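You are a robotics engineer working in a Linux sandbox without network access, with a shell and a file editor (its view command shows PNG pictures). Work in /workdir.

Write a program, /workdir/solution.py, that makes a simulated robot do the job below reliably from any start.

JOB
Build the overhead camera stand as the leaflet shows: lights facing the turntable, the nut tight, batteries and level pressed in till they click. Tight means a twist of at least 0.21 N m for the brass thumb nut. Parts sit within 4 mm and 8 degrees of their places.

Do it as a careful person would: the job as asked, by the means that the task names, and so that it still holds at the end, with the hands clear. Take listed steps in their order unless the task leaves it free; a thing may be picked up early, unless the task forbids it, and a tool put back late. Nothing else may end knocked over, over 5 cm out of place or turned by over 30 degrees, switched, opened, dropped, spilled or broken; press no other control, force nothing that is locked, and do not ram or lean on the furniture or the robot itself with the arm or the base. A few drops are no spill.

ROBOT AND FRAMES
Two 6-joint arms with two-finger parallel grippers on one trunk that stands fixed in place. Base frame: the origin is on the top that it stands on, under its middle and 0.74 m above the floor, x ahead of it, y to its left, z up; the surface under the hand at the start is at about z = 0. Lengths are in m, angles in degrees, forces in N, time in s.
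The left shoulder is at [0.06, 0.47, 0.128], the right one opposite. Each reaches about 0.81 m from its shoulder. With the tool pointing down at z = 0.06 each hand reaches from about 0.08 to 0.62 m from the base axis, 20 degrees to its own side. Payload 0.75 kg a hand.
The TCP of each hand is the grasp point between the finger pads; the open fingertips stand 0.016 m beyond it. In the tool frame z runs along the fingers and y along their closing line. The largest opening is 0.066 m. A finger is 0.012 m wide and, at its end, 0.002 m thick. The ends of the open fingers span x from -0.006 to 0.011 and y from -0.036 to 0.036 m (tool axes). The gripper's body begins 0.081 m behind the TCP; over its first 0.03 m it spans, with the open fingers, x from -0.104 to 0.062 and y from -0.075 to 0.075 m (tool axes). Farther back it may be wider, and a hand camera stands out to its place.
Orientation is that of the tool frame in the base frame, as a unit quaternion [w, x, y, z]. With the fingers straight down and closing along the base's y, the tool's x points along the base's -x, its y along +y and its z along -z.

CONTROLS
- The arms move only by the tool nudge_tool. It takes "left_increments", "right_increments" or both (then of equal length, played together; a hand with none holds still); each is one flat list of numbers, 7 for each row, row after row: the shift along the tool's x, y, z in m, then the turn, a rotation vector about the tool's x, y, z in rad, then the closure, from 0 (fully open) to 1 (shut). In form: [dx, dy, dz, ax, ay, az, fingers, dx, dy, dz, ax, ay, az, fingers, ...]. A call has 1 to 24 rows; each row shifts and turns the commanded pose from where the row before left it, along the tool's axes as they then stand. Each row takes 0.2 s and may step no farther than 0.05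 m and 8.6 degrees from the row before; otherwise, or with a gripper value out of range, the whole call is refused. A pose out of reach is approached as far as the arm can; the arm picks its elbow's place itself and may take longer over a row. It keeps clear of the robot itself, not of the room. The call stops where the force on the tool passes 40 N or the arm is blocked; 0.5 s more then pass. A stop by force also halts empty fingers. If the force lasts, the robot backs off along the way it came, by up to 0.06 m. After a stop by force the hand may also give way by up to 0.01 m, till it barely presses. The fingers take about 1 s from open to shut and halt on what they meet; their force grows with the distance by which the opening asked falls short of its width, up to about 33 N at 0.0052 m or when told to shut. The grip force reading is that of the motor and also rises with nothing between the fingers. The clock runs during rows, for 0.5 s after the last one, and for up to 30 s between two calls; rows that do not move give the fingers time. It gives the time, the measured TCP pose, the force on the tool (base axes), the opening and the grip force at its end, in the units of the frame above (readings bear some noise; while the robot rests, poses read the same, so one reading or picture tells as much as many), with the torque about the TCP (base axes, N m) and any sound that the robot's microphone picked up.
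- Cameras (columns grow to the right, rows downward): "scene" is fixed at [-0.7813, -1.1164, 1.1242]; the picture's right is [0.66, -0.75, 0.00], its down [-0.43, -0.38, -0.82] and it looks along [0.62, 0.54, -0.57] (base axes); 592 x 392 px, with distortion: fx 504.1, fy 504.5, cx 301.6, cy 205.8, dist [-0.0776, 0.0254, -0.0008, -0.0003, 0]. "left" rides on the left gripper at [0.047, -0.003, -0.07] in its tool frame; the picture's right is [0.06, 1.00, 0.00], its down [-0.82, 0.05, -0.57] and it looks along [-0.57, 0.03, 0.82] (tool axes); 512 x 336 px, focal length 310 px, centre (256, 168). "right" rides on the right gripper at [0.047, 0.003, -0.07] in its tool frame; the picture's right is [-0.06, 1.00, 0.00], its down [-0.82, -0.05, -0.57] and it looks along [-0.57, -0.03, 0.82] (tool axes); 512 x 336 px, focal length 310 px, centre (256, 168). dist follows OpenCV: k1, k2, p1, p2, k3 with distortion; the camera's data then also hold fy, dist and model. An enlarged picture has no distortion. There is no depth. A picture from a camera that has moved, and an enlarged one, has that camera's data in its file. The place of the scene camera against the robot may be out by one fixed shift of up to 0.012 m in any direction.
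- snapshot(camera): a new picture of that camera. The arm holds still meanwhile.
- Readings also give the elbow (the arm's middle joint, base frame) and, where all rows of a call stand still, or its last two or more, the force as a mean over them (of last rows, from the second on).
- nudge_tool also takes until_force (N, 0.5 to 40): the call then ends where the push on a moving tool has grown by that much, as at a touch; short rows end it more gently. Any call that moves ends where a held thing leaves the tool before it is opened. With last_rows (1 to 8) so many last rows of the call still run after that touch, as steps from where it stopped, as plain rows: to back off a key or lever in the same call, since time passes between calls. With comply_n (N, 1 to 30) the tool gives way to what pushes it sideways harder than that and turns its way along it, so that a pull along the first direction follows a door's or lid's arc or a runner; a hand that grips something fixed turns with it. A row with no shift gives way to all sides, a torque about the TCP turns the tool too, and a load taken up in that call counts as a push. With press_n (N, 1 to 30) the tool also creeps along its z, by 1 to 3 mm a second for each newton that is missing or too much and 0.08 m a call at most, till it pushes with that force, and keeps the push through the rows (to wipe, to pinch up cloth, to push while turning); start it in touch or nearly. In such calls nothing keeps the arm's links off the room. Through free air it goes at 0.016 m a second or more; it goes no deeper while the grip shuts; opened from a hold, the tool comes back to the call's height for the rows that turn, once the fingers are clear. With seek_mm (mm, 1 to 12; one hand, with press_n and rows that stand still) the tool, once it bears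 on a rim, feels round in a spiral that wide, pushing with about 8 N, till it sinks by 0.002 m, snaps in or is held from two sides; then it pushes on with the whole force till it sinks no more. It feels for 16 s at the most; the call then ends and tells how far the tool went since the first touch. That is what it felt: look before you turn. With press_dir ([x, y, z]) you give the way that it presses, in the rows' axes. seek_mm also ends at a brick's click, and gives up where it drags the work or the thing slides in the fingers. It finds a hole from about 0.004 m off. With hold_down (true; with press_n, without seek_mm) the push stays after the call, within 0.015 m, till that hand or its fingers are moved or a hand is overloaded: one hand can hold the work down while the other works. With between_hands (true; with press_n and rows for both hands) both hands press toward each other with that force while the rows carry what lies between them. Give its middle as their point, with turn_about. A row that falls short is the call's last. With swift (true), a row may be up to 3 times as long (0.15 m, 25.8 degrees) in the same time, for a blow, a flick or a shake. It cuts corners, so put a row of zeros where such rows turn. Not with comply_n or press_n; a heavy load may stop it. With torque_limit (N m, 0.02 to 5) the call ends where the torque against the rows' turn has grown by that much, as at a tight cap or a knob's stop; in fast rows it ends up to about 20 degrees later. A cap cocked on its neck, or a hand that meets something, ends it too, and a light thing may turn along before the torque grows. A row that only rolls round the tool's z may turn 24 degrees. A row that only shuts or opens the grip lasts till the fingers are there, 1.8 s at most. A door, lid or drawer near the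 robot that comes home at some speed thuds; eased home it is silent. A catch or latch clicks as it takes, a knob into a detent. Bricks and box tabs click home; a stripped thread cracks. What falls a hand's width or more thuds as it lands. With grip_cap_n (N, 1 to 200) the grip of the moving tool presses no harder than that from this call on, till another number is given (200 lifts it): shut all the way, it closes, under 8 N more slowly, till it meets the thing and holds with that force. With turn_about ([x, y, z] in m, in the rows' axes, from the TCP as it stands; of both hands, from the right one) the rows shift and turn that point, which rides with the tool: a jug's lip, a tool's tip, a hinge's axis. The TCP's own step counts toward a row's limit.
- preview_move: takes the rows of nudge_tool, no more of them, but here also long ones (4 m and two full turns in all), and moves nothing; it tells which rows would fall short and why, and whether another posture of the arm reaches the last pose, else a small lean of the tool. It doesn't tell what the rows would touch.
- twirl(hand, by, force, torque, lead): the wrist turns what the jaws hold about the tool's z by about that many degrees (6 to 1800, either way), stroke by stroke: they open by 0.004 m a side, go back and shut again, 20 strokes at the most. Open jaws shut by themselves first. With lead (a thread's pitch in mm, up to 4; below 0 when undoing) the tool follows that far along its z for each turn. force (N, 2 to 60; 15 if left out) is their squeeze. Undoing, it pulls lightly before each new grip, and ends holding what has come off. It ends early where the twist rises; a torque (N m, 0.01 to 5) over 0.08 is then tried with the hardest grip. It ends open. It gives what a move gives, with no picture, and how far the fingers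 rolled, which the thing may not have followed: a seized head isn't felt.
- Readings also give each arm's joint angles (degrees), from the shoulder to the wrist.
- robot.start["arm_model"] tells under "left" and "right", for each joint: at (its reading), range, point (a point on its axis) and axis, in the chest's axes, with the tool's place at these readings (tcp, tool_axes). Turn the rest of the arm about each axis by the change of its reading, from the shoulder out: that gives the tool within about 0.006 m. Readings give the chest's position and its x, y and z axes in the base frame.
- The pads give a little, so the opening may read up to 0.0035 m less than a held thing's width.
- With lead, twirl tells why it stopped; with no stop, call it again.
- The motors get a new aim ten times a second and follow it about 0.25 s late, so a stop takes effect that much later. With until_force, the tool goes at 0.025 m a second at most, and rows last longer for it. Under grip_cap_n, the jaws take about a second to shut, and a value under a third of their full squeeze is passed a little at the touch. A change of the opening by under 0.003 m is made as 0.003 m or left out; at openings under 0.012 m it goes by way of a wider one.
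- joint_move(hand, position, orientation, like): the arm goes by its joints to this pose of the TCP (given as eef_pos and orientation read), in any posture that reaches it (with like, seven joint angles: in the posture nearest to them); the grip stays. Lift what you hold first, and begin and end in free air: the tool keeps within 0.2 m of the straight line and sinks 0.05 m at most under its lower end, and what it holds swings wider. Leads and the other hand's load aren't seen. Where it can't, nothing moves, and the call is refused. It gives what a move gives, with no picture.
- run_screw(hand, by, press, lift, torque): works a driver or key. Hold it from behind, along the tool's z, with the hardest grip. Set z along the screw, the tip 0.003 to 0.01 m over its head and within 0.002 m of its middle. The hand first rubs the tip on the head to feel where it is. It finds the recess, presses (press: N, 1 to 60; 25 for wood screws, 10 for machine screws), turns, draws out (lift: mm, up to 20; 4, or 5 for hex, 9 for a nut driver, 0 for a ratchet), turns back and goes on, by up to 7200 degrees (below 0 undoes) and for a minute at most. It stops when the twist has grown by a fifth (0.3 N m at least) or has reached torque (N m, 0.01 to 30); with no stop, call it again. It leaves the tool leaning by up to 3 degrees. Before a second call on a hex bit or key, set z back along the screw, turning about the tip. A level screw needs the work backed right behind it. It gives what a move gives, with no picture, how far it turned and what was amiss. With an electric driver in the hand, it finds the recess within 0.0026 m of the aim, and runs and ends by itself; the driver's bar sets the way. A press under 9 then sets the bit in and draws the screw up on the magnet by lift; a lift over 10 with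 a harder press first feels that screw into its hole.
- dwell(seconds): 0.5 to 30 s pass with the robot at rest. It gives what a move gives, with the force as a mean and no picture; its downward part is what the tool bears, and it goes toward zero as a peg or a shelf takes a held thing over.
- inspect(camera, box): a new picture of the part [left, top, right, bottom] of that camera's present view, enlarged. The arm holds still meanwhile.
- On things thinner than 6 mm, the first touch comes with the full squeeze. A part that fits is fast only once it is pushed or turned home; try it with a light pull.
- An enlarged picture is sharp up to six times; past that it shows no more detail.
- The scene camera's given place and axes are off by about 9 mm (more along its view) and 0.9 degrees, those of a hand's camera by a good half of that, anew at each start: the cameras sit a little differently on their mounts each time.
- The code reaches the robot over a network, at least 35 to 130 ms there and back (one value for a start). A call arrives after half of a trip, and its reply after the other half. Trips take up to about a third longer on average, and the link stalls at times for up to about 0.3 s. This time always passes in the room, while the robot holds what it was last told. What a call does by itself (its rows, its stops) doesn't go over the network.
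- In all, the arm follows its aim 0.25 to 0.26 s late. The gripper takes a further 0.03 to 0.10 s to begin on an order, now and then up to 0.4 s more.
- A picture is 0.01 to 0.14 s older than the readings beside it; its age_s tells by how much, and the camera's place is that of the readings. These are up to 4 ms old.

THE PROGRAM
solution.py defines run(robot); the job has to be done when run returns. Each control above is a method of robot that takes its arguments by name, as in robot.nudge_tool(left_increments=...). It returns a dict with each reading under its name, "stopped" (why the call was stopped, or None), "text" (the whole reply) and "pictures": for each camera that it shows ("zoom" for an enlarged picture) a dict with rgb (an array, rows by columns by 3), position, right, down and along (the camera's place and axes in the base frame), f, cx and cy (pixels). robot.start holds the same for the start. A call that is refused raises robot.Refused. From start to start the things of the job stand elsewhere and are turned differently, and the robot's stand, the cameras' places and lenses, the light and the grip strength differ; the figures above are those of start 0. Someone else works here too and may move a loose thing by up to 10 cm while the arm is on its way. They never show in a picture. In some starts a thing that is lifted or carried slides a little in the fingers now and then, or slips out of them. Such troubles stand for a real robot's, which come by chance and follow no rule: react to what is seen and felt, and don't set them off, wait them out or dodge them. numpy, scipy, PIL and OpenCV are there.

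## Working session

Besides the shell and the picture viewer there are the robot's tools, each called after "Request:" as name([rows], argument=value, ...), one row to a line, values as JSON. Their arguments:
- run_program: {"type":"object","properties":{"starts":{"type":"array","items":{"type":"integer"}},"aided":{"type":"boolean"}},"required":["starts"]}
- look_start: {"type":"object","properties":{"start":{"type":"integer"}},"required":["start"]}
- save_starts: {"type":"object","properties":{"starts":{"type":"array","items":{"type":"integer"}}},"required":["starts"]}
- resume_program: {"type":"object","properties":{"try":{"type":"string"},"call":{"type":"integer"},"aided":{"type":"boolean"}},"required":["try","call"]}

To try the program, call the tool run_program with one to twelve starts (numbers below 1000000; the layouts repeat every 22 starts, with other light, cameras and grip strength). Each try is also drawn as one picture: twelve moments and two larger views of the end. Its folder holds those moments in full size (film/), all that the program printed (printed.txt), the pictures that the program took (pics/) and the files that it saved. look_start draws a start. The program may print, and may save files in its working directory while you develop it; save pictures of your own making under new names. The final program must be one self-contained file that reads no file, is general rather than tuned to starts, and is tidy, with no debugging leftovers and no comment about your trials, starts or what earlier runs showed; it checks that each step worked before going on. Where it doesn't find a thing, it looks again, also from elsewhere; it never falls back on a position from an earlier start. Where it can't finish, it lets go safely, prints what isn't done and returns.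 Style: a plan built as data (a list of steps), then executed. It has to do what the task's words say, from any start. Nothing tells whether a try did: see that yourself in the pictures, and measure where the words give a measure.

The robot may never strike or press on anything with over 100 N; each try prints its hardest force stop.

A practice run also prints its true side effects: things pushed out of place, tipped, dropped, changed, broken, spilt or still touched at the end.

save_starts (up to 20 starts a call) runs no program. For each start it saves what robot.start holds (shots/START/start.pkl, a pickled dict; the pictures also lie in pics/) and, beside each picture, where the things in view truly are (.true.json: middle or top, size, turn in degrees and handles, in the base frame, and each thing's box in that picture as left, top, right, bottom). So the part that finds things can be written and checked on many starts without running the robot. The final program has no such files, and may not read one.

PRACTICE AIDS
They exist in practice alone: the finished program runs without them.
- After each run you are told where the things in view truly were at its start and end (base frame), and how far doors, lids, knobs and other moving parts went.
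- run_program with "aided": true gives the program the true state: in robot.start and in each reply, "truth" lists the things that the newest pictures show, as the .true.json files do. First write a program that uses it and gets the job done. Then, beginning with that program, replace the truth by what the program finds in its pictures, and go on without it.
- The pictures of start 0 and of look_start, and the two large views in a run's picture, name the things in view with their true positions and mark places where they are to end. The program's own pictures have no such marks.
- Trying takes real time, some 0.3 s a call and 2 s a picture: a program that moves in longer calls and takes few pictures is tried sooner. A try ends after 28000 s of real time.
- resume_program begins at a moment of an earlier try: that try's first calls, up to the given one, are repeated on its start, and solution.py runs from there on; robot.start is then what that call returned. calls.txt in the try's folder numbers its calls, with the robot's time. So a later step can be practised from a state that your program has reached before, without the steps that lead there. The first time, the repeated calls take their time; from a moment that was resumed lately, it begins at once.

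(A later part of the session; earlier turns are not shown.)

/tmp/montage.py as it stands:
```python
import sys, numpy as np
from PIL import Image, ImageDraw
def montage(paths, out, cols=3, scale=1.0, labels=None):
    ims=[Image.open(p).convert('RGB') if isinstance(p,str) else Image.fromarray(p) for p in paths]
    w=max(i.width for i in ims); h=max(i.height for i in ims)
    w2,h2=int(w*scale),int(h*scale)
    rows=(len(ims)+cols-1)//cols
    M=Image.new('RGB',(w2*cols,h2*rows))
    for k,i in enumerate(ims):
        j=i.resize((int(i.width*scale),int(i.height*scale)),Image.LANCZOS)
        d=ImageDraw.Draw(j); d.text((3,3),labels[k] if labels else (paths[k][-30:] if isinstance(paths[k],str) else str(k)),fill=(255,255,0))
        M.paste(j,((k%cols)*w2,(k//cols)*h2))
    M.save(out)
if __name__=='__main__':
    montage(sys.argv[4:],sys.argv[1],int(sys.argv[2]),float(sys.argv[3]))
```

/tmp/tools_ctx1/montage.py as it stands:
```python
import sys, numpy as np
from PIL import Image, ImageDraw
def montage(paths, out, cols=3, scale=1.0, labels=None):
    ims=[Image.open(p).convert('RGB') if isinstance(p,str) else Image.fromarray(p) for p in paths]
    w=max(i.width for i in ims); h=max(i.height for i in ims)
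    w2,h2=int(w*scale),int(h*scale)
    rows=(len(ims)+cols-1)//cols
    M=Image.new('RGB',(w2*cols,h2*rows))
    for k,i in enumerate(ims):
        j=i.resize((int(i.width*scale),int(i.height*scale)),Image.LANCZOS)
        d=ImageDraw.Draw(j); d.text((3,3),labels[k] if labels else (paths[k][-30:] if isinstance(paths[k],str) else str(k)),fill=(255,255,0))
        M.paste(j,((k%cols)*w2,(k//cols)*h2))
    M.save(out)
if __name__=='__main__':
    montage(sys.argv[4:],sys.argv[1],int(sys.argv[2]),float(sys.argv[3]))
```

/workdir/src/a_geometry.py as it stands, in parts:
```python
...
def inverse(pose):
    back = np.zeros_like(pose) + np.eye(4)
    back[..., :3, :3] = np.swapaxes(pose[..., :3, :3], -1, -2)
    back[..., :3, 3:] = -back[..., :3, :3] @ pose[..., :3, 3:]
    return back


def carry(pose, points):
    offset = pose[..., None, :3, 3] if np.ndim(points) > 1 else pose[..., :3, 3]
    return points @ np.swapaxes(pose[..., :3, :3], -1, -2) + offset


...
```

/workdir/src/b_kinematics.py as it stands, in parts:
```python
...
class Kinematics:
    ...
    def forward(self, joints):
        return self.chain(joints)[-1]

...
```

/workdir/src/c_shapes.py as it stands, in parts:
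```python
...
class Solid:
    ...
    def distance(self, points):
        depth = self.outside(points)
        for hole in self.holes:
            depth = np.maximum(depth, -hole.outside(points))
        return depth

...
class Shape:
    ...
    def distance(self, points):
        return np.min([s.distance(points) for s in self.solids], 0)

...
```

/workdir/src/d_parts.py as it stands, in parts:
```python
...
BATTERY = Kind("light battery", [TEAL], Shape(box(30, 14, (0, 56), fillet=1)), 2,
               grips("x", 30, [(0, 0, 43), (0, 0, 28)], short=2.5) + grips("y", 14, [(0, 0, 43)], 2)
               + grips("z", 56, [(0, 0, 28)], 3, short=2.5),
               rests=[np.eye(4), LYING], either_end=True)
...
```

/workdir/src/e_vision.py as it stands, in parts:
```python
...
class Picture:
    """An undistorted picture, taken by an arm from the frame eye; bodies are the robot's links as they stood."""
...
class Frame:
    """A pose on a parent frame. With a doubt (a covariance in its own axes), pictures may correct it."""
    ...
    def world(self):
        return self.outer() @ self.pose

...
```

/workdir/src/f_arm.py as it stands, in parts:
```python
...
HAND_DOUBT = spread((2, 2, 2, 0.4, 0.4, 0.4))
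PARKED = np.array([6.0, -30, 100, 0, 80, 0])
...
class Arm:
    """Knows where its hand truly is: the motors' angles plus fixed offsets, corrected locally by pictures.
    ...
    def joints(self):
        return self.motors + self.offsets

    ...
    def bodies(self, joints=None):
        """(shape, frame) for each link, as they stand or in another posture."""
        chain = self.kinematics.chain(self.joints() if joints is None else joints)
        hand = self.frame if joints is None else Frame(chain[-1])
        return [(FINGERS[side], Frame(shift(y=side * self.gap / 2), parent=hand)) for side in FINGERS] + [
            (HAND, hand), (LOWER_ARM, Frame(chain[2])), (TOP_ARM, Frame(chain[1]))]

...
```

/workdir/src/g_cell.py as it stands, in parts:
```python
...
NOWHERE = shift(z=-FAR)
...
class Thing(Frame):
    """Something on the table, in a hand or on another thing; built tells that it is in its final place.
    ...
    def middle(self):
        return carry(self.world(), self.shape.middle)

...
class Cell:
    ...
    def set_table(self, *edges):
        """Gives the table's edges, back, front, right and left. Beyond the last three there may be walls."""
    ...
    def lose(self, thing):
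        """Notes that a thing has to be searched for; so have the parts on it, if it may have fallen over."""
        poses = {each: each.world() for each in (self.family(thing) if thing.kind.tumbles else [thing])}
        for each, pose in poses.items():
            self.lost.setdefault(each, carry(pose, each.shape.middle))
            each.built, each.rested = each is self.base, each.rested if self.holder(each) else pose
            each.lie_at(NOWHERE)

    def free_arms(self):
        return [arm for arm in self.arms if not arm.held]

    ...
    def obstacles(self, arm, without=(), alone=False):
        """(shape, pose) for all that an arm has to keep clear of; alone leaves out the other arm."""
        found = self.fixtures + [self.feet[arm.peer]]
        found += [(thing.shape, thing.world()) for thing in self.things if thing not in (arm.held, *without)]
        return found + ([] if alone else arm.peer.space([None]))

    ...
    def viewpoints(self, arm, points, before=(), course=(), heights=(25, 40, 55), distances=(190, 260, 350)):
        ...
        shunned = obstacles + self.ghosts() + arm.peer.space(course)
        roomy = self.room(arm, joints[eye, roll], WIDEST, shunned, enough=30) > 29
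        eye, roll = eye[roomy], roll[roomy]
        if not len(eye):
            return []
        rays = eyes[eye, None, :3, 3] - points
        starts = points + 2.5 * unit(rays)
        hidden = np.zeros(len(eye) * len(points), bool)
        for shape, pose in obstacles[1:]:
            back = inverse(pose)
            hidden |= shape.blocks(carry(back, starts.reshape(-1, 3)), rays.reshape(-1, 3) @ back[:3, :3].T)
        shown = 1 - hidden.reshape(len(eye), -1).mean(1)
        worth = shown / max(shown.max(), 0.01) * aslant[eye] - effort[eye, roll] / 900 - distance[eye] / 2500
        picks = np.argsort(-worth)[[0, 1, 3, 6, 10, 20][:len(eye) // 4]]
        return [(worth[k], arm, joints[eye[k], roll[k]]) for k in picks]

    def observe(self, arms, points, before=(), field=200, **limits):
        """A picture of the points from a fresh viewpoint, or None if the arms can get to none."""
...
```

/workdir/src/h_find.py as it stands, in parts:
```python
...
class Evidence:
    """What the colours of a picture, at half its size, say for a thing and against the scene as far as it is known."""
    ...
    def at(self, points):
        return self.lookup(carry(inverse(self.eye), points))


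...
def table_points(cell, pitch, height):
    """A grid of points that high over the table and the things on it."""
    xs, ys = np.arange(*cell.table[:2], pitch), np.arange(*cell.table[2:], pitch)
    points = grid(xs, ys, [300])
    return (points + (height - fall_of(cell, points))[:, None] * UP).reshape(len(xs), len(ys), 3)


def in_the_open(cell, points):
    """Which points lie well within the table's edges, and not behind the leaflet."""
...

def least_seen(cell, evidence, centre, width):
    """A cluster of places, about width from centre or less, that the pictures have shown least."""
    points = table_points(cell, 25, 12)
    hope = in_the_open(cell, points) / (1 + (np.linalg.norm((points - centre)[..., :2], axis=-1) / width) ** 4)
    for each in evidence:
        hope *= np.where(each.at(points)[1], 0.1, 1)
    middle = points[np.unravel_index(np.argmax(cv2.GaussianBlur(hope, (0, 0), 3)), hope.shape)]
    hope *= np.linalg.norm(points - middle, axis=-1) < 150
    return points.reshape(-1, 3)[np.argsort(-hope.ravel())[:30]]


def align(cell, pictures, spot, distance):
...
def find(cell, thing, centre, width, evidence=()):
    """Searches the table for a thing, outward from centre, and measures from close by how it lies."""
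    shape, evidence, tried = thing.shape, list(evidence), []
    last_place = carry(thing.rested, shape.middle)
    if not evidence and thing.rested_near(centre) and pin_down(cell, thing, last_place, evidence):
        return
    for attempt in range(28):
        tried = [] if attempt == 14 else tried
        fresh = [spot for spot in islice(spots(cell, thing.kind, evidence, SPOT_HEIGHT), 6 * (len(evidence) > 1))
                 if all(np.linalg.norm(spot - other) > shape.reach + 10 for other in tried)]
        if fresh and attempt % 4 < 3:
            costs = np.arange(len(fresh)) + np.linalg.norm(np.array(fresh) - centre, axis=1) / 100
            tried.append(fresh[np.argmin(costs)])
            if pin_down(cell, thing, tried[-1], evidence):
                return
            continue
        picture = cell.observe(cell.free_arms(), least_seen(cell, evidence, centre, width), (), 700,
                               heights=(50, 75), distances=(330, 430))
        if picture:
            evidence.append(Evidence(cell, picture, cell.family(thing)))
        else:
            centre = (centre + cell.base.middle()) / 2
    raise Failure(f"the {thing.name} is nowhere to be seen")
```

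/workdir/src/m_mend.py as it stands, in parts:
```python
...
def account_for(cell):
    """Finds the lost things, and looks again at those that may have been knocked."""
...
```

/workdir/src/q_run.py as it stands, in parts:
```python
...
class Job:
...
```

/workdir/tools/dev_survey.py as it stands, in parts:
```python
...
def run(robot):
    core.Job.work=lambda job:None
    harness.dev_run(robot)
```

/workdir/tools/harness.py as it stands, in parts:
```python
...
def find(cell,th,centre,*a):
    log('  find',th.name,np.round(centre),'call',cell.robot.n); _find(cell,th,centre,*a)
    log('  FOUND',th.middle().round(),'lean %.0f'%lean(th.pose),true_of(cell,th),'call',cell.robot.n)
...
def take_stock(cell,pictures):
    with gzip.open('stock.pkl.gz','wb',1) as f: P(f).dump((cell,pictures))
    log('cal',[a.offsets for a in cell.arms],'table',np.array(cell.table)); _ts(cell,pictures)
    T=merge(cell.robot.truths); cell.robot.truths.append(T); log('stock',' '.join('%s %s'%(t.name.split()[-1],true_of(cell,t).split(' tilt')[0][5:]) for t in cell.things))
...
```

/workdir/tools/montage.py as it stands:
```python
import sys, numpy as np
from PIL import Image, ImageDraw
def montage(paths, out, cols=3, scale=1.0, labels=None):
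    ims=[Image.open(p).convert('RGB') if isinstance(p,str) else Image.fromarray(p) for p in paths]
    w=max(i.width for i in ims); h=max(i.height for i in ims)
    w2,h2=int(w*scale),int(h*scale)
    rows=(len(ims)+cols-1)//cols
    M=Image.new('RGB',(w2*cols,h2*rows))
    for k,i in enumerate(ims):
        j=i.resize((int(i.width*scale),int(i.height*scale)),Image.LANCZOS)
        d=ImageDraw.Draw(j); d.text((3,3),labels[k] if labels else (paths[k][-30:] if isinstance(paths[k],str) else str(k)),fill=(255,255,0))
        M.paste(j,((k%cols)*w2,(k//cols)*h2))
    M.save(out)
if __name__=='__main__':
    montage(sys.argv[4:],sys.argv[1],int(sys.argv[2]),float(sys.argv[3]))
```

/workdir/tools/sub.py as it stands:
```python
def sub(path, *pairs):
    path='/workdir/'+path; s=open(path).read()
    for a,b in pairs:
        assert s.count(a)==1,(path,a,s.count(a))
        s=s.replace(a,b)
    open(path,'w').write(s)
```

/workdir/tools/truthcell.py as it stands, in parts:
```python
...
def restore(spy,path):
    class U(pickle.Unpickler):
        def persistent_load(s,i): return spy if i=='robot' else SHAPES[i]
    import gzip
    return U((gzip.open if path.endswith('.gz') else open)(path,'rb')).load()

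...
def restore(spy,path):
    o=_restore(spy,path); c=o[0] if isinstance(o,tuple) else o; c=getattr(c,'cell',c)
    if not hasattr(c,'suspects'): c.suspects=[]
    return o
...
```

```bash
cd /workdir && sed -n 63,110p src/h_find.py; sed -n 14,40p src/e_vision.py; sed -n 100,121p src/j_survey.py; grep -n "observe(" src/*.py | cut -c1-150; sed -n 1,45p tools/plansim.py
```

```text
        return np.where(self.known < 1e9, odds, 0).astype(np.float32)

    def lookup(self, ahead):
        """For points in the camera's frame: their pixels, and whether they are in sight."""
        pixels = self.picture.project(ahead)
        column, row = np.moveaxis((np.clip(pixels, 0, self.picture.size - 2) / 2 + 0.25).astype(int), -1, 0)
        depth = ahead[..., 2]
        return (row, column), self.picture.shows(pixels) & (depth > 10) & (depth < self.depth[row, column] + 6)

    def at(self, points):
        return self.lookup(carry(inverse(self.eye), points))


def fall_of(cell, points, without=()):
    """How far points would fall before they meet the table or a thing."""
    fall = points[:, 2]
    for thing in cell.things:
        if thing not in without:
            back = inverse(thing.world())
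            down = np.tile(-FAR * back[:3, 2], (len(points), 1))
            fall = np.minimum(fall, FAR * thing.shape.meets(carry(back, points), down))
    return fall


def table_points(cell, pitch, height):
    """A grid of points that high over the table and the things on it."""
    xs, ys = np.arange(*cell.table[:2], pitch), np.arange(*cell.table[2:], pitch)
    points = grid(xs, ys, [300])
    return (points + (height - fall_of(cell, points))[:, None] * UP).reshape(len(xs), len(ys), 3)


def in_the_open(cell, points):
    """Which points lie well within the table's edges, and not behind the leaflet."""
    low, high = np.reshape(cell.table, (2, 2)).T
    inside = np.all((points[..., :2] > low + 20) & (points[..., :2] < high - 20), -1)
    for thing in cell.things:
        if thing.kind is LEAFLET and thing.middle()[2] > 0:
            x, y, _ = np.moveaxis(carry(inverse(thing.world()), points), -1, 0)
            inside &= (np.abs(x) > 230) | (y < 1)
    return inside


def spots(cell, kind, evidence, height):
    """The places on the table where a kind's colours show most, unaccounted for."""
    points, heat, count = table_points(cell, 5, height), 0, 1
    for each in evidence:
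        pixels, shown = each.at(points)
        heat, count = heat + shown * np.maximum(each.odds(kind.paints)[pixels], -0.1), count + shown
class Picture:
    """An undistorted picture, taken by an arm from the frame eye; bodies are the robot's links as they stood."""

    def __init__(self, data, arm, eye, bodies=()):
        self.rgb, self.arm, self.eye, self.bodies = np.asarray(data["rgb"]), arm, eye, bodies
        self.f, self.centre = data["f"], np.array([data["cx"], data["cy"]]) - 0.5
        self.size = np.array(self.rgb.shape[1::-1])

    @cached_property
    def smooth(self):
        return cv2.GaussianBlur(16 * np.sqrt(self.rgb.astype(np.float32) + 12), (0, 0), 0.7)

    def project(self, points):
        return self.centre + self.f * points[..., :2] / np.maximum(points[..., 2:], 1)

    def rays(self, pixels):
        return np.concatenate([(pixels - self.centre) / self.f, np.ones(pixels.shape[:-1] + (1,))], -1)

    def shows(self, pixels, margin=0):
        return np.all((pixels >= margin) & (pixels <= self.size - 1 - margin), -1)

    def colours(self, pixels):
        """The smoothed colours at pixels of shape (rows, columns, 2)."""
        return cv2.remap(self.smooth, pixels.astype(np.float32), None, cv2.INTER_CUBIC, borderMode=cv2.BORDER_REPLICATE)

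    @cached_property
    def distances(self):
# ---------------------------------------------------------------- the first look round

LOOKOUT = np.array([0.0, -15, 75, 0, 85, 168])
UNEXPLORED = Kind("unexplored space", [], Shape(box(600, 2400, (0, 280), at=(560, 0)), spacing=500))
IN_HOLDER = (1, 1, 0.3, 1.5, 1.5, 2)
STOCK = [(RACK, [(kind, shift(0, y, 6))
                 for kind, y in ((DIFFUSER, -66), (DIFFUSER, -22), (WHITE_CARD, 22), (BLACK_CARD, 66))]),
         (BLOCK, [(kind, shift(x, 0, 6)) for kind, x in ((POST, -55), (COLUMN, 0), (POST, 55))]),
         *((kind, []) for kind in (TURNTABLE, BRACKET, LIGHT, LIGHT, BATTERY, BATTERY, CAMERA, NUT, LEVEL))]


def look_round(cell, arm, waists):
    """Pictures from high over the table, one for each angle of the waist."""
    pictures = []
    arm.move([LOOKOUT + [30, 0, 0, 0, 0, -168], LOOKOUT + [30, 0, 0, 0, 0, 0]])
    for waist in waists:
        arm.move([LOOKOUT + [waist, 0, 0, 0, 0, 0]])
        arm.learn(0.4)
        pictures.append(cell.shoot(arm))
    arm.move([LOOKOUT + [30, 0, 0, 0, 0, 0], LOOKOUT + [30, 0, 0, 0, 0, -168], PARKED])
    return pictures

src/g_cell.py:242:    def observe(self, arms, points, before=(), field=200, **limits):
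src/h_find.py:362:        pictures += filter(None, [cell.observe(cell.free_arms(), points, pictures, 3.5 * size + 110,
src/h_find.py:400:        picture = cell.observe(cell.free_arms(), least_seen(cell, evidence, centre, width), (), 700,
src/k_skills.py:33:        pictures += filter(None, [cell.observe(cell.free_arms(), points, pictures, 2.6 * thing.shape.reach + 90)])
src/k_skills.py:167:            pictures += filter(None, [cell.observe([observer], points, pictures, field, course=course)])
src/l_nut.py:90:    if cell.observe([arm.peer], carry(nut.world(), nut.shape.corners), course=course):
src/n_tray.py:11:        pictures += filter(None, [cell.observe(cell.arms, points, pictures, 400, distances=(260, 350))])
"""plansim.py FROM TO: routes for all steps of saved layouts, with moved and dropped parts"""
import sys,time; sys.path.insert(0,'/workdir/tools')
from why import *
import truthcell
def make(k):
    runs=[r for r in sorted(glob.glob('/workdir/runs/0*_start*')) if int(r.split('start')[-1])%22==k and os.path.exists(r+'/stock.pkl.gz') and glob.glob(r+'/cp_*')]
    job=load(min(glob.glob(runs[-1]+'/cp_*'),key=lambda p:int(p.split('_')[-1][:-4]))); job.parts={}
    return job
def scatter(cell,th,rng,sigma,rests,gap):
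    others=cell.obstacles(cell.arms[0],cell.family(th),alone=True)[1:]+[cell.feet[cell.arms[0]]]
    for _ in range(300):
        at=th.middle()[:2]+np.clip(rng.normal(0,sigma,2),-100,100); P=shift(*at)@turn('z',rng.uniform(0,360))@rests[rng.integers(len(rests))]
        if at[0]>-40 and abs(at[1])<660 and min(room_between([(Cloud(th.shape.edges.point[::3],0),P[None])],others,np.array([50.]))[0],min(room_between([(Cloud(s.edges.point[::3],0),p[None])],[(th.shape,P)],np.array([50.]))[0] for s,p in others[3:]))>gap: return P
if __name__=='__main__':
  tally=Counter(); ims=[]; labels=[]
  for k in range(int(sys.argv[1]),int(sys.argv[2])):
    try: job=make(k)
    except Exception as e: print(k,'no layout',repr(e)); continue
    cell=job.cell; rng=np.random.default_rng(k)
    for step in PLAN:
        try: th=job.part_for(step)
        except ValueError: print(k,'no part',step.title); break
        seat=job.seat_of(step); kind=th.kind; was=(th.pose,th.doubt,th.parent); W=th.world()
        rests=distinct(kind,[kind.resting(r) for r in FACES_DOWN],lean_between)
        rests=[r for r in rests if carry(r,kind.shape.middle)[2]<1.3*np.sort(kind.shape.high-kind.shape.low)[1]/2+1 and (kind.shape.high-kind.shape.low).min()*1.6>2*carry(r,kind.shape.middle)[2]]
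        for what in ['own']+['moved']*2*(th.parent is None)+['drop']*int(os.environ.get('DROPS',2)):
            th.anchor(*was); th.twins=kind.twins if what=='drop' or lean(W)>45 else kind.twins[lean(kind.twins)<90]
            P=W if what=='own' else scatter(cell,th,rng,60,[shift(*-th.middle()[:2])@W] if what=='moved' else rests,12 if what=='moved' else 0.5)
            if P is None: continue
            th.lie_at(P); tally[what]+=1
            try: Route(cell,th,seat.world(),step.mouth+30,False).best()
            except Stuck as e:
                t=time.time(); nf=np.isfinite(e.route.first_costs()).sum(); job.cell.robot=None; truthcell.P(open('/tmp/stuck_%d_%s.pkl'%(k,step.title.replace(' ','_')),'wb')).dump(job); ch=list(shoves(cell,e.route)); res='NO SHOVE'; at=th.middle().round(); im=topview(cell,th)
                if ch:
                    c=min(ch,key=lambda c:c[0]); th.lie_at(shift(*c[4]*c[3])@th.world())
                    try: Route(cell,th,seat.world(),step.mouth+30,False).best(); res='shove %.0f'%np.linalg.norm(c[4])
                    except Stuck: res='STILL STUCK'
                tally[what+' '+res.split()[0]]+=1; print(k,step.title,what,at,'lean %.0f'%lean(P),'first',nf,res,'%.0fs'%(time.time()-t),flush=True)
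                if res[0]!='s': ims.append(im); labels.append('%d %s %s'%(k,step.title,what))
        th.anchor(step.seat,spread(SEATED),seat.parent); th.built=True
  print(tally)
  if ims: sheet(ims[:12],'stuck%s.png'%sys.argv[1],3,labels,0.7)
```

```bash
cd /workdir && cat > tools/searchsim.py <<'E'
"""searchsim.py RUNDIR N: where would a fruitless search look? (geometry only)"""
import os; os.environ['OMP_NUM_THREADS']=os.environ['OPENBLAS_NUM_THREADS']='1'
import sys,time; sys.path.insert(0,'/workdir/tools')
from truthcell import *
import core
class FakeRobot: pass
cell,pictures=restore(FakeRobot(),sys.argv[1]+'/stock.pkl.gz')
got=[]
def fake_find(cell,th,centre,width,ev): got.append((th,centre,width,list(ev)))
real=core.find; core.find=fake_find; take_stock(cell,pictures); core.find=real
if not got:
    th=Thing(BATTERY,NOWHERE); cell.things.append(th); got.append((th,cell.base.middle(),450,[Evidence(cell,p) for p in pictures]))
th,centre,width,ev0=got[0]; table=cell.table; target=np.array([[47,609,12.]])
core.spots=lambda *a:iter(())
def travel_alone(self,arm,goal,way=None):
    arm.goal=goal; arm.motors=goal-arm.offsets+rng.normal(0,.3,6); arm.frame=Frame(arm.kinematics.forward(arm.joints()),HAND_DOUBT)
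def shoot(self,arm,t=None,f=None):
    w=arm.whole; p=Picture(dict(rgb=np.full_like(w.rgb,150),f=w.f,cx=w.centre[0]+.5,cy=w.centre[1]+.5),arm,Frame(arm.mount,parent=arm.frame),arm.bodies()[:2]+arm.peer.bodies()); shots.append((t,p)); return p
Cell.travel_alone=travel_alone; Cell.shoot=shoot; Arm.set_jaws=lambda s,g:None
for seed in range(int(sys.argv[2]),int(sys.argv[3])):
    rng=np.random.default_rng(seed); shots=[]; t0=time.time()
    cell.set_table(*(np.array(table)+10*rng.integers(-1,2,4)*(seed>0)))
    for a in cell.arms: cell.travel_alone(a,PARKED)
    try: find(cell,th,centre,width,ev0)
    except Failure: pass
    E=[Evidence(cell,p) for _,p in shots]; pts=table_points(cell,10,12); op=in_the_open(cell,pts)
    for s,p in list(cell.feet.values())+cell.fixtures[-1:]: op&=s.distance(carry(inverse(p),pts.reshape(-1,3))).reshape(op.shape)>8
    n=np.cumsum([e.at(pts)[1] for e in ev0+E],0)[len(ev0)-1:]
    eyes=np.array([p.eye.world()[:3,3] for _,p in shots]); distinct_=len({tuple((e/40).round()) for e in eyes})
    print(seed,'shots',len(shots),'distinct',distinct_,'target in',[i for i,e in enumerate(E) if e.at(target)[1][0]][:6],'unseen%% after 0/4/8/all: %s'%[round(float(100*np.mean(n[min(k,len(n)-1)][op]==0)),1) for k in(0,4,8,99)],'<2: %.1f'%(100*np.mean(n[-1][op]<2)),'last aim',shots[-1][0][:2].round(),'%.0fs'%(time.time()-t0),flush=True)
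E
(python3 tools/searchsim.py runs/051_start148 0 3 > /tmp/a.txt 2>&1 & python3 tools/searchsim.py runs/051_start148 3 6 > /tmp/b.txt 2>&1; wait; cat /tmp/a.txt /tmp/b.txt)
```

```text
0 shots 28 distinct 2 target in [0, 1, 2, 3, 4, 5] unseen% after 0/4/8/all: [10.6, 3.8, 3.8, 3.8] <2: 20.7 last aim [ 28. 474.] 6s
1 shots 28 distinct 2 target in [0, 1, 2, 3, 4, 5] unseen% after 0/4/8/all: [11.1, 6.0, 6.0, 5.9] <2: 22.8 last aim [ 25. 470.] 6s
2 shots 28 distinct 2 target in [0, 1, 2, 3, 4, 5] unseen% after 0/4/8/all: [9.9, 3.6, 3.6, 3.6] <2: 19.3 last aim [ 29. 468.] 6s
3 shots 28 distinct 2 target in [0, 1, 2, 3, 4, 5] unseen% after 0/4/8/all: [9.9, 3.6, 3.6, 3.6] <2: 19.4 last aim [ 29. 468.] 6s
4 shots 28 distinct 2 target in [0, 1, 2, 3, 4, 5] unseen% after 0/4/8/all: [10.2, 3.7, 3.7, 3.7] <2: 20.4 last aim [ 28. 468.] 6s
5 shots 28 distinct 2 target in [0, 1, 2, 3, 4, 5] unseen% after 0/4/8/all: [10.8, 4.1, 4.1, 4.1] <2: 21.0 last aim [ 29. 468.] 6s
```

```bash
cd /workdir && python3 - <<'E'
import sys; sys.path.insert(0,'/workdir/tools')
from sub import sub
sub('src/h_find.py',
('''def least_seen(cell, evidence, centre, width):
    """A cluster of places, about width from centre or less, that the pictures have shown least."""
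''','''def least_seen(cell, evidence, aims, centre, width):
    """A cluster of places, about width from centre or less, that have been least shown and least aimed at."""
'''),
('''        hope *= np.where(each.at(points)[1], 0.1, 1)
''','''        hope *= np.where(each.at(points)[1], 0.1, 1)
    for aim in aims:
        hope *= np.where(np.linalg.norm(points[..., None, :] - aim, axis=-1).min(-1) < 30, 0.2, 1)
    for shape, pose in cell.fixtures[1:] + list(cell.feet.values()):
        hope *= shape.distance(carry(inverse(pose), points.reshape(-1, 3))).reshape(hope.shape) > 5
'''),
('shape, evidence, tried = thing.shape, list(evidence), []','shape, evidence, tried, aims = thing.shape, list(evidence), [], []'),
('''        picture = cell.observe(cell.free_arms(), least_seen(cell, evidence, centre, width), (), 700,
''','''        aims.append(least_seen(cell, evidence, aims, centre, width))
        picture = cell.observe(cell.free_arms(), aims[-1], [each.picture for each in evidence[-1:]], 700,
'''))
sub('src/g_cell.py',('for shape, pose in obstacles[1:]:\n            back = inverse(pose)\n            hidden','for shape, pose in obstacles[1:] + [self.feet[arm]]:\n            back = inverse(pose)\n            hidden'))
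E
(python3 tools/searchsim.py runs/051_start148 0 3 > /tmp/a.txt 2>&1 & (python3 tools/searchsim.py runs/049_start111 0 1; python3 tools/searchsim.py runs/049_start125 0 1; python3 tools/searchsim.py runs/049_start121 0 1) > /tmp/b.txt 2>&1; wait; cat /tmp/a.txt /tmp/b.txt); sed -n 110,122p src/h_find.py; ls tools; cat tools/dev_drops.py
```

```text
0 shots 28 distinct 26 target in [0, 1, 2, 14, 16, 21] unseen% after 0/4/8/all: [10.6, 0.3, 0.3, 0.2] <2: 0.3 last aim [539. 680.] 13s
1 shots 28 distinct 26 target in [0, 1, 16, 20] unseen% after 0/4/8/all: [11.1, 0.4, 0.3, 0.1] <2: 0.1 last aim [333.  51.] 9s
2 shots 28 distinct 26 target in [0, 3, 9, 17, 27] unseen% after 0/4/8/all: [9.9, 0.8, 0.7, 0.2] <2: 0.4 last aim [-47. 619.] 9s
0 shots 28 distinct 25 target in [] unseen% after 0/4/8/all: [9.7, 0.6, 0.5, 0.1] <2: 0.4 last aim [  2. 132.] 12s
0 shots 28 distinct 25 target in [0, 1, 6, 16, 21, 27] unseen% after 0/4/8/all: [8.2, 0.2, 0.1, 0.1] <2: 0.2 last aim [342. 492.] 17s
0 shots 28 distinct 25 target in [0, 5, 23] unseen% after 0/4/8/all: [8.6, 0.5, 0.2, 0.1] <2: 0.8 last aim [ 349. -615.] 11s
        heat, count = heat + shown * np.maximum(each.odds(kind.paints)[pixels], -0.1), count + shown
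    heat = cv2.GaussianBlur(heat / np.sqrt(count) * in_the_open(cell, points), (0, 0),
                            np.median(kind.shape.high - kind.shape.low) / 15, borderType=cv2.BORDER_CONSTANT)
    while heat.max() > 0.08:
        spot = points[np.unravel_index(np.argmax(heat), heat.shape)]
        yield spot
        heat[np.linalg.norm(points - spot, axis=-1) < kind.shape.reach + 20] = 0


class Silhouette:
    """Rates poses of a thing and all that it carries by the evidence that they cover."""

    def __init__(self, family, evidence):
__pycache__
ba.py
build.py
core.py
dev0.py
dev1.py
dev_drops.py
dev_full.py
dev_survey.py
dev_tray.py
harness.py
lg.sh
locbench.py
montage.py
plansim.py
replay.py
searchsim.py
seebench.py
sm.py
stockbench.py
stuck.py
sub.py
truthcell.py
why.py
import os; os.environ['OMP_NUM_THREADS']=os.environ['OPENBLAS_NUM_THREADS']='1'
import sys; sys.path.insert(0,'/workdir/tools')
from harness import *
K=int(os.getcwd().split('start')[-1])
def run(robot):
    core.MOST_TROUBLES=8; rng=np.random.default_rng(K)
    core.PLAN=[PLAN[i] for i in ((0,1,2,11,12,13,14,15) if K%2 else range(3,11))]
    DROPS.update({s.title:'lift' if rng.random()<0.45 else float(rng.uniform(0.1,0.55)) for s in core.PLAN})
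    dev_run(robot)
```

```bash
cd /workdir && cat > solution.py <<'E'
def run(robot):
    for h in ("left","right"):
        p=robot.snapshot(camera=h)["pictures"][h]; print(h,p["position"],p["along"])
E
ls runs/051_start148/pics | tail -12
```

```text
096_zoom.json
096_zoom.png
098_zoom.json
098_zoom.png
101_zoom.json
101_zoom.png
103_zoom.json
103_zoom.png
106_zoom.json
106_zoom.png
108_zoom.json
108_zoom.png
```

Request:
resume_program(try="050_start148", call=76)

```text
start 148: the program ran to its end; ended at 198 s after 2 calls; force stops 0; side effects: none; picture: runs/052_start148/film.png
truly, at the start (base frame, m): stand base middle [0.281, 0.116, 0.031], turned -94.0 degrees; turntable middle [0.101, -0.146, 0.014], turned 85.0 degrees; camera column middle [0.364, 0.57, 0.1], turned -57.0 degrees; camera arm middle [0.268, 0.354, 0.009], turned -87.0 degrees; small camera middle [0.349, -0.112, 0.025], turned 173.0 degrees; light post middle [0.318, 0.539, 0.046], turned -57.0 degrees; panel light middle [0.225, 0.487, 0.025], turned 140.0 degrees; daylight diffuser middle [0.231, -0.244, 0.038], turned -92.0 degrees; light post middle [0.41, 0.6, 0.046], turned -57.0 degrees; panel light middle [0.104, 0.329, 0.025], turned 80.0 degrees; daylight diffuser middle [0.275, -0.246, 0.038], turned -92.0 degrees; white bounce card middle [0.319, -0.248, 0.049], turned -92.0 degrees; black bounce card middle [0.363, -0.249, 0.049], turned -92.0 degrees; brass thumb nut middle [0.092, -0.288, 0.008], turned 87.0 degrees; bubble level middle [0.113, 0.225, 0.008], turned -124.0 degrees; light battery middle [0.057, 0.607, 0.007], turned -123.0 degrees
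truly, at the end (base frame, m): stand base middle [0.281, 0.116, 0.031], turned -94.0 degrees; turntable middle [0.101, -0.146, 0.014], turned 85.0 degrees; camera column middle [0.364, 0.57, 0.1], turned -57.0 degrees; camera arm middle [0.268, 0.354, 0.009], turned -87.0 degrees; small camera middle [0.349, -0.112, 0.025], turned 173.0 degrees; light post middle [0.318, 0.539, 0.046], turned -57.0 degrees; panel light middle [0.225, 0.487, 0.025], turned 140.0 degrees; daylight diffuser middle [0.231, -0.244, 0.038], turned -92.0 degrees; light post middle [0.41, 0.6, 0.046], turned -57.0 degrees; panel light middle [0.104, 0.329, 0.025], turned 80.0 degrees; daylight diffuser middle [0.275, -0.246, 0.038], turned -92.0 degrees; white bounce card middle [0.319, -0.248, 0.049], turned -92.0 degrees; black bounce card middle [0.363, -0.249, 0.049], turned -92.0 degrees; brass thumb nut middle [0.092, -0.288, 0.008], turned 87.0 degrees; bubble level middle [0.113, 0.225, 0.008], turned -124.0 degrees; light battery middle [0.057, 0.607, 0.007], turned -123.0 degrees
left [0.1912 0.5633 0.2538] [-0.467  -0.5826 -0.6651]
right [ 0.261  -0.4412  0.384 ] [ 0.9129  0.0613 -0.4037]
```

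```bash
cd /workdir && cp keep_050.py solution.py; d=$(ls -d runs/*start148* | tail -1); ls $d/pics; python3 tools/montage.py /tmp/m.png 3 1 $(ls $d/pics/*.png | tail -2) $(ls runs/051_start148/pics/*.png | tail -7 | head -1)
```

```text
099_left.json
099_left.png
100_right.json
100_right.png
```

View /tmp/m.png

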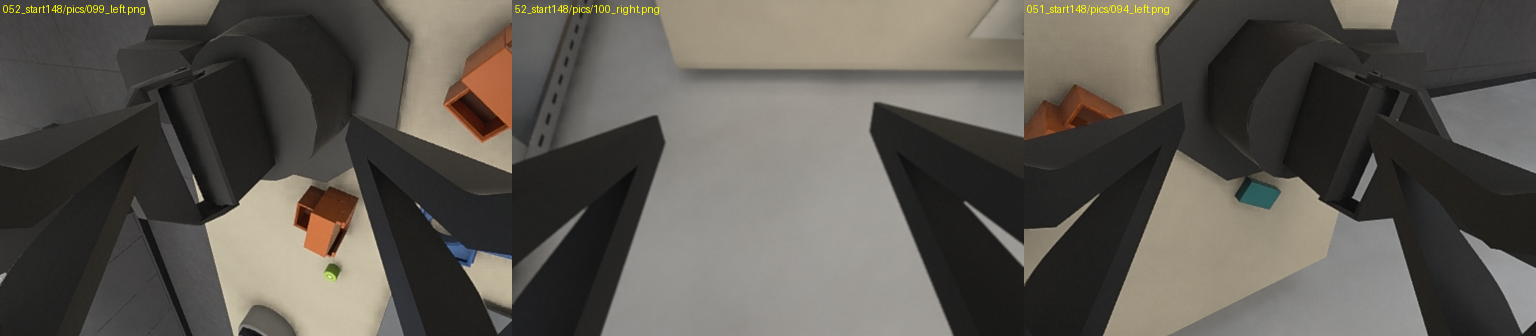

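```bash
cd /workdir; python3 - <<'E'
s=open('/workdir/tools/dev_survey.py').read()
s=s.replace('''    core.Job.work=lambda job:None
''','''    K=int(os.getcwd().split('start')[-1]); rng=np.random.default_rng(K)
    def work(job):
        cell=job.cell; loose=[t for t in cell.things if t.parent is None and t.kind.tumbles]
        for i in rng.permutation(len(loose))[:3]:
            th=loose[i]; was=th.middle(); n=cell.robot.n; cell.lose(th)
            a=rng.uniform(0,6.28); c=was+260*np.array([np.cos(a),np.sin(a),0]); c[0]=np.clip(c[0],0,550); c[1]=np.clip(c[1],-550,550); cell.lost[th]=c
            try: core.account_for(cell); r='found off %.1f'%np.linalg.norm(th.middle()-was)
            except (core.Failure,core.Trouble) as e: r='FAILED %s'%e; cell.lost.clear()
            print('SEARCH',th.name,was.round(),'from',c.round(),r,'calls',cell.robot.n-n)
    core.Job.work=work
''')
open('/workdir/tools/dev_survey.py','w').write(s)
E
cp tools/dev_survey.py solution.py
```

```text
(no output)
```

Request:
run_program(starts=[148,38,16,133,136,145], aided=true)

```text
start 148: the program ran to its end; ended at 463 s after 173 calls; force stops 0; side effects: none; picture: runs/053_start148/film.png
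truly, at the start (base frame, m): stand base middle [0.281, 0.116, 0.031], turned -94.0 degrees; turntable middle [0.101, -0.146, 0.014], turned 85.0 degrees; camera column middle [0.364, 0.57, 0.1], turned -57.0 degrees; camera arm middle [0.268, 0.354, 0.009], turned -87.0 degrees; small camera middle [0.349, -0.112, 0.025], turned 173.0 degrees; light post middle [0.318, 0.539, 0.046], turned -57.0 degrees; panel light middle [0.225, 0.487, 0.025], turned 140.0 degrees; daylight diffuser middle [0.231, -0.244, 0.038], turned -92.0 degrees; light post middle [0.41, 0.6, 0.046], turned -57.0 degrees; panel light middle [0.104, 0.329, 0.025], turned 80.0 degrees; daylight diffuser middle [0.275, -0.246, 0.038], turned -92.0 degrees; white bounce card middle [0.319, -0.248, 0.049], turned -92.0 degrees; black bounce card middle [0.363, -0.249, 0.049], turned -92.0 degrees; brass thumb nut middle [0.092, -0.288, 0.008], turned 87.0 degrees; bubble level middle [0.113, 0.225, 0.008], turned -124.0 degrees; light battery middle [0.057, 0.607, 0.007], turned -123.0 degrees
truly, at the end (base frame, m): stand base middle [0.281, 0.116, 0.031], turned -94.0 degrees; turntable middle [0.101, -0.146, 0.014], turned 85.0 degrees; camera column middle [0.364, 0.57, 0.1], turned -57.0 degrees; camera arm middle [0.268, 0.354, 0.009], turned -87.0 degrees; small camera middle [0.349, -0.112, 0.025], turned 173.0 degrees; light post middle [0.318, 0.539, 0.046], turned -57.0 degrees; panel light middle [0.225, 0.487, 0.025], turned 140.0 degrees; daylight diffuser middle [0.231, -0.244, 0.038], turned -92.0 degrees; light post middle [0.41, 0.6, 0.046], turned -57.0 degrees; panel light middle [0.104, 0.329, 0.025], turned 80.0 degrees; daylight diffuser middle [0.275, -0.246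, 0.038], turned -92.0 degrees; white bounce card middle [0.319, -0.248, 0.049], turned -92.0 degrees; black bounce card middle [0.363, -0.249, 0.049], turned -92.0 degrees; brass thumb nut middle [0.092, -0.288, 0.008], turned 87.0 degrees; bubble level middle [0.113, 0.225, 0.008], turned -124.0 degrees; light battery middle [0.057, 0.607, 0.007], turned -123.0 degrees
SEARCH light battery [ 49. 609.   7.] from [292. 519.   7.] found off 0.6 calls 16
SEARCH bubble level [107. 227.   8.] from [272.  26.   8.] found off 1.4 calls 50
SEARCH panel light [218. 491.  25.] from [268. 550.  25.] found off 1.1 calls 20
Not done: turntable, white card, black card, left post, right post, left light, right light, left diffuser, right diffuser, left battery, right battery, column, arm, nut, camera, level, centring the camera

start 38: the program ran to its end; ended at 368 s after 142 calls; force stops 0; side effects: none; picture: runs/053_start38/film.png
truly, at the start (base frame, m): stand base middle [0.281, 0.116, 0.031], turned -94.0 degrees; turntable middle [0.101, -0.146, 0.014], turned 85.0 degrees; camera column middle [0.364, 0.57, 0.1], turned -57.0 degrees; camera arm middle [0.268, 0.354, 0.009], turned -87.0 degrees; small camera middle [0.349, -0.112, 0.025], turned 173.0 degrees; light post middle [0.318, 0.539, 0.046], turned -57.0 degrees; panel light middle [0.225, 0.487, 0.025], turned 140.0 degrees; daylight diffuser middle [0.231, -0.244, 0.038], turned -92.0 degrees; light post middle [0.41, 0.6, 0.046], turned -57.0 degrees; panel light middle [0.104, 0.329, 0.025], turned 80.0 degrees; daylight diffuser middle [0.275, -0.246, 0.038], turned -92.0 degrees; white bounce card middle [0.319, -0.248, 0.049], turned -92.0 degrees; black bounce card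 middle [0.363, -0.249, 0.049], turned -92.0 degrees; brass thumb nut middle [0.092, -0.288, 0.008], turned 87.0 degrees; bubble level middle [0.113, 0.225, 0.008], turned -124.0 degrees; light battery middle [0.423, 0.403, 0.007], turned 105.0 degrees
truly, at the end (base frame, m): stand base middle [0.281, 0.116, 0.031], turned -94.0 degrees; turntable middle [0.101, -0.146, 0.014], turned 85.0 degrees; camera column middle [0.364, 0.57, 0.1], turned -57.0 degrees; camera arm middle [0.268, 0.354, 0.009], turned -87.0 degrees; small camera middle [0.349, -0.112, 0.025], turned 173.0 degrees; light post middle [0.318, 0.539, 0.046], turned -57.0 degrees; panel light middle [0.225, 0.487, 0.025], turned 140.0 degrees; daylight diffuser middle [0.231, -0.244, 0.038], turned -92.0 degrees; light post middle [0.41, 0.6, 0.046], turned -57.0 degrees; panel light middle [0.104, 0.329, 0.025], turned 80.0 degrees; daylight diffuser middle [0.275, -0.246, 0.038], turned -92.0 degrees; white bounce card middle [0.319, -0.248, 0.049], turned -92.0 degrees; black bounce card middle [0.363, -0.249, 0.049], turned -92.0 degrees; brass thumb nut middle [0.092, -0.288, 0.008], turned 87.0 degrees; bubble level middle [0.113, 0.225, 0.008], turned -124.0 degrees; light battery middle [0.057, 0.607, 0.007], turned -123.0 degrees
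SEARCH light battery [ 48. 609.   7.] from [179. 385.   7.] found off 0.0 calls 22
SEARCH turntable [  97. -144.   14.] from [   0. -138.   14.] found off 0.7 calls 16
SEARCH small camera [ 345. -110.   25.] from [105. -11.  25.] found off 0.6 calls 21
Not done: turntable, white card, black card, left post, right post, left light, right light, left diffuser, right diffuser, left battery, right battery, column, arm, nut, camera, level, centring the camera

start 16: the program ran to its end; ended at 356 s after 134 calls; force stops 0; side effects: none; picture: runs/053_start16/film.png
truly, at the start (base frame, m): stand base middle [0.281, 0.116, 0.031], turned -94.0 degrees; turntable middle [0.101, -0.146, 0.014], turned 85.0 degrees; camera column middle [0.364, 0.57, 0.1], turned -57.0 degrees; camera arm middle [0.268, 0.354, 0.009], turned -87.0 degrees; small camera middle [0.349, -0.112, 0.025], turned 173.0 degrees; light post middle [0.318, 0.539, 0.046], turned -57.0 degrees; panel light middle [0.225, 0.487, 0.025], turned 140.0 degrees; daylight diffuser middle [0.231, -0.244, 0.038], turned -92.0 degrees; light post middle [0.41, 0.6, 0.046], turned -57.0 degrees; panel light middle [0.104, 0.329, 0.025], turned 80.0 degrees; daylight diffuser middle [0.275, -0.246, 0.038], turned -92.0 degrees; white bounce card middle [0.319, -0.248, 0.049], turned -92.0 degrees; black bounce card middle [0.363, -0.249, 0.049], turned -92.0 degrees; brass thumb nut middle [0.092, -0.288, 0.008], turned 87.0 degrees; bubble level middle [0.113, 0.225, 0.008], turned -124.0 degrees; light battery middle [0.057, 0.607, 0.007], turned -123.0 degrees
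truly, at the end (base frame, m): stand base middle [0.281, 0.116, 0.031], turned -94.0 degrees; turntable middle [0.101, -0.146, 0.014], turned 85.0 degrees; camera column middle [0.364, 0.57, 0.1], turned -57.0 degrees; camera arm middle [0.268, 0.354, 0.009], turned -87.0 degrees; small camera middle [0.349, -0.112, 0.025], turned 173.0 degrees; light post middle [0.318, 0.539, 0.046], turned -57.0 degrees; panel light middle [0.225, 0.487, 0.025], turned 140.0 degrees; daylight diffuser middle [0.231, -0.244, 0.038], turned -92.0 degrees; light post middle [0.41, 0.6, 0.046], turned -57.0 degrees; daylight diffuser middle [0.275, -0.246, 0.038], turned -92.0 degrees; white bounce card middle [0.319, -0.248, 0.049], turned -92.0 degrees; black bounce card middle [0.363, -0.249, 0.049], turned -92.0 degrees; brass thumb nut middle [0.092, -0.288, 0.008], turned 87.0 degrees; light battery middle [0.057, 0.607, 0.007], turned -123.0 degrees; light battery middle [0.423, 0.403, 0.007], turned 105.0 degrees; post block middle [0.364, 0.57, 0.015], turned 33.0 degrees
SEARCH brass thumb nut [  88. -287.    8.] from [ 345. -252.    8.] found off 1.8 calls 16
SEARCH turntable [  95. -147.   14.] from [ 278. -331.   14.] found off 2.0 calls 17
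SEARCH light battery [416. 405.   5.] from [550. 198.   5.] found off 2.4 calls 16
Not done: turntable, white card, black card, left post, right post, left light, right light, left diffuser, right diffuser, left battery, right battery, column, arm, nut, camera, level, centring the camera

start 133: the program ran to its end; ended at 367 s after 123 calls; force stops 0; side effects: none; picture: runs/053_start133/film.png
truly, at the start (base frame, m): stand base middle [0.249, -0.118, 0.031], turned -158.0 degrees; turntable middle [0.4, -0.369, 0.014], turned 47.0 degrees; camera column middle [0.352, 0.288, 0.1], turned -88.0 degrees; camera arm middle [0.131, 0.128, 0.009], turned 157.0 degrees; small camera middle [0.474, -0.198, 0.025], turned -92.0 degrees; light post middle [0.297, 0.287, 0.046], turned -88.0 degrees; panel light middle [0.183, 0.306, 0.025], turned -79.0 degrees; daylight diffuser middle [0.29, -0.54, 0.038], turned -87.0 degrees; light post middle [0.407, 0.29, 0.046], turned -88.0 degrees; panel light middle [0.385, 0.157, 0.025], turned -109.0 degrees; daylight diffuser middle [0.334, -0.538, 0.038], turned -87.0 degrees; white bounce card middle [0.378, -0.536, 0.049], turned -87.0 degrees; black bounce card middle [0.422, -0.533, 0.049], turned -87.0 degrees; brass thumb nut middle [0.464, -0.106, 0.008], turned 79.0 degrees; bubble level middle [0.295, -0.38, 0.008], turned -109.0 degrees; light battery middle [0.254, 0.189, 0.007], turned 164.0 degrees
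truly, at the end (base frame, m): stand base middle [0.249, -0.118, 0.031], turned -158.0 degrees; turntable middle [0.4, -0.369, 0.014], turned 47.0 degrees; camera column middle [0.352, 0.288, 0.1], turned -88.0 degrees; camera arm middle [0.131, 0.128, 0.009], turned 157.0 degrees; small camera middle [0.474, -0.198, 0.025], turned -92.0 degrees; panel light middle [0.183, 0.306, 0.025], turned -79.0 degrees; daylight diffuser middle [0.29, -0.54, 0.038], turned -87.0 degrees; daylight diffuser middle [0.334, -0.538, 0.038], turned -87.0 degrees; white bounce card middle [0.378, -0.536, 0.049], turned -87.0 degrees; black bounce card middle [0.422, -0.533, 0.049], turned -87.0 degrees; brass thumb nut middle [0.464, -0.106, 0.008], turned 79.0 degrees; bubble level middle [0.295, -0.38, 0.008], turned -109.0 degrees; light battery middle [0.284, 0.418, 0.007], turned -77.0 degrees; card block middle [0.356, -0.537, 0.014], turned -87.0 degrees
SEARCH panel light [183. 306.  25.] from [297.  72.  25.] found off 1.3 calls 17
SEARCH brass thumb nut [ 463. -102.    8.] from [ 550. -289.    8.] found off 2.2 calls 21
SEARCH camera arm [131. 129.   9.] from [ 0. 12.  9.] found off 1.5 calls 16
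Not done: turntable, white card, black card, left post, right post, left light, right light, left diffuser, right diffuser, left battery, right battery, column, arm, nut, camera, level, centring the camera

start 136: the program ran to its end; ended at 339 s after 117 calls; force stops 0; side effects: none; picture: runs/053_start136/film.png
truly, at the start (base frame, m): stand base middle [0.318, 0.18, 0.031], turned -90.0 degrees; turntable middle [0.196, -0.046, 0.014], turned -177.0 degrees; camera column middle [0.225, 0.619, 0.1], turned -91.0 degrees; camera arm middle [0.306, 0.412, 0.009], turned -99.0 degrees; small camera middle [0.477, 0.078, 0.025], turned -170.0 degrees; light post middle [0.17, 0.62, 0.046], turned -91.0 degrees; panel light middle [0.403, 0.601, 0.025], turned -22.0 degrees; light post middle [0.28, 0.618, 0.046], turned -91.0 degrees; panel light middle [0.417, 0.505, 0.025], turned 166.0 degrees; daylight diffuser middle [0.309, -0.223, 0.038], turned -79.0 degrees; white bounce card middle [0.352, -0.214, 0.049], turned -79.0 degrees; black bounce card middle [0.395, -0.206, 0.049], turned -79.0 degrees; brass thumb nut middle [0.537, -0.078, 0.008], turned -84.0 degrees; bubble level middle [0.5, -0.199, 0.008], turned -41.0 degrees; light battery middle [0.211, 0.514, 0.007], turned -177.0 degrees; light battery middle [0.056, 0.302, 0.007], turned 100.0 degrees
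truly, at the end (base frame, m): stand base middle [0.318, 0.18, 0.031], turned -90.0 degrees; turntable middle [0.196, -0.046, 0.014], turned -177.0 degrees; camera column middle [0.225, 0.619, 0.1], turned -91.0 degrees; camera arm middle [0.306, 0.412, 0.009], turned -99.0 degrees; small camera middle [0.477, 0.078, 0.025], turned -170.0 degrees; light post middle [0.17, 0.62, 0.046], turned -91.0 degrees; panel light middle [0.403, 0.601, 0.025], turned -22.0 degrees; daylight diffuser middle [0.265, -0.231, 0.038], turned -79.0 degrees; light post middle [0.28, 0.618, 0.046], turned -91.0 degrees; panel light middle [0.417, 0.505, 0.025], turned 166.0 degrees; daylight diffuser middle [0.309, -0.223, 0.038], turned -79.0 degrees; white bounce card middle [0.352, -0.214, 0.049], turned -79.0 degrees; black bounce card middle [0.395, -0.206, 0.049], turned -79.0 degrees; brass thumb nut middle [0.537, -0.078, 0.008], turned -84.0 degrees; bubble level middle [0.5, -0.199, 0.008], turned -41.0 degrees; light battery middle [0.211, 0.514, 0.007], turned -177.0 degrees
SEARCH turntable [194. -46.  14.] from [  0. -55.  14.] found off 1.0 calls 16
SEARCH camera arm [299. 412.   9.] from [543. 324.   9.] found off 1.6 calls 16
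SEARCH panel light [395. 604.  25.] from [454. 550.  25.] found off 2.6 calls 16
Not done: turntable, white card, black card, left post, right post, left light, right light, left diffuser, right diffuser, left battery, right battery, column, arm, nut, camera, level, centring the camera

start 145: the program ran to its end; ended at 373 s after 122 calls; force stops 0; side effects: none; picture: runs/053_start145/film.png
truly, at the start (base frame, m): stand base middle [0.386, -0.095, 0.031], turned -88.0 degrees; turntable middle [0.047, -0.215, 0.014], turned -152.0 degrees; camera column middle [0.347, 0.278, 0.1], turned -84.0 degrees; camera arm middle [0.564, 0.209, 0.009], turned 148.0 degrees; small camera middle [0.463, -0.302, 0.025], turned -90.0 degrees; light post middle [0.292, 0.272, 0.046], turned -84.0 degrees; panel light middle [0.173, 0.335, 0.025], turned -42.0 degrees; daylight diffuser middle [0.276, -0.332, 0.038], turned -126.0 degrees; light post middle [0.402, 0.283, 0.046], turned -84.0 degrees; panel light middle [0.367, 0.183, 0.025], turned 125.0 degrees; daylight diffuser middle [0.311, -0.358, 0.038], turned -126.0 degrees; white bounce card middle [0.347, -0.385, 0.049], turned -126.0 degrees; black bounce card middle [0.382, -0.411, 0.049], turned -126.0 degrees; brass thumb nut middle [0.508, -0.492, 0.008], turned -3.0 degrees; bubble level middle [0.363, -0.578, 0.008], turned -132.0 degrees; light battery middle [0.464, 0.388, 0.007], turned -171.0 degrees
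truly, at the end (base frame, m): stand base middle [0.386, -0.095, 0.031], turned -88.0 degrees; turntable middle [0.047, -0.215, 0.014], turned -152.0 degrees; camera column middle [0.347, 0.278, 0.1], turned -84.0 degrees; camera arm middle [0.564, 0.209, 0.009], turned 148.0 degrees; small camera middle [0.463, -0.302, 0.025], turned -90.0 degrees; light post middle [0.292, 0.272, 0.046], turned -84.0 degrees; panel light middle [0.173, 0.335, 0.025], turned -42.0 degrees; daylight diffuser middle [0.276, -0.332, 0.038], turned -126.0 degrees; light post middle [0.402, 0.283, 0.046], turned -84.0 degrees; panel light middle [0.367, 0.183, 0.025], turned 125.0 degrees; daylight diffuser middle [0.311, -0.358, 0.038], turned -126.0 degrees; white bounce card middle [0.347, -0.385, 0.049], turned -126.0 degrees; black bounce card middle [0.382, -0.411, 0.049], turned -126.0 degrees; brass thumb nut middle [0.508, -0.492, 0.008], turned -3.0 degrees; bubble level middle [0.363, -0.578, 0.008], turned -132.0 degrees; light battery middle [0.464, 0.388, 0.007], turned -171.0 degrees
SEARCH panel light [366. 184.  25.] from [550.   6.  25.] found off 1.6 calls 17
SEARCH panel light [170. 337.  25.] from [ 60. 101.  25.] found off 1.5 calls 16
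SEARCH bubble level [ 358. -578.    8.] from [ 323. -321.    8.] found off 2.0 calls 16
Not done: turntable, white card, black card, left post, right post, left light, right light, left diffuser, right diffuser, left battery, right battery, column, arm, nut, camera, level, centring the camera
```

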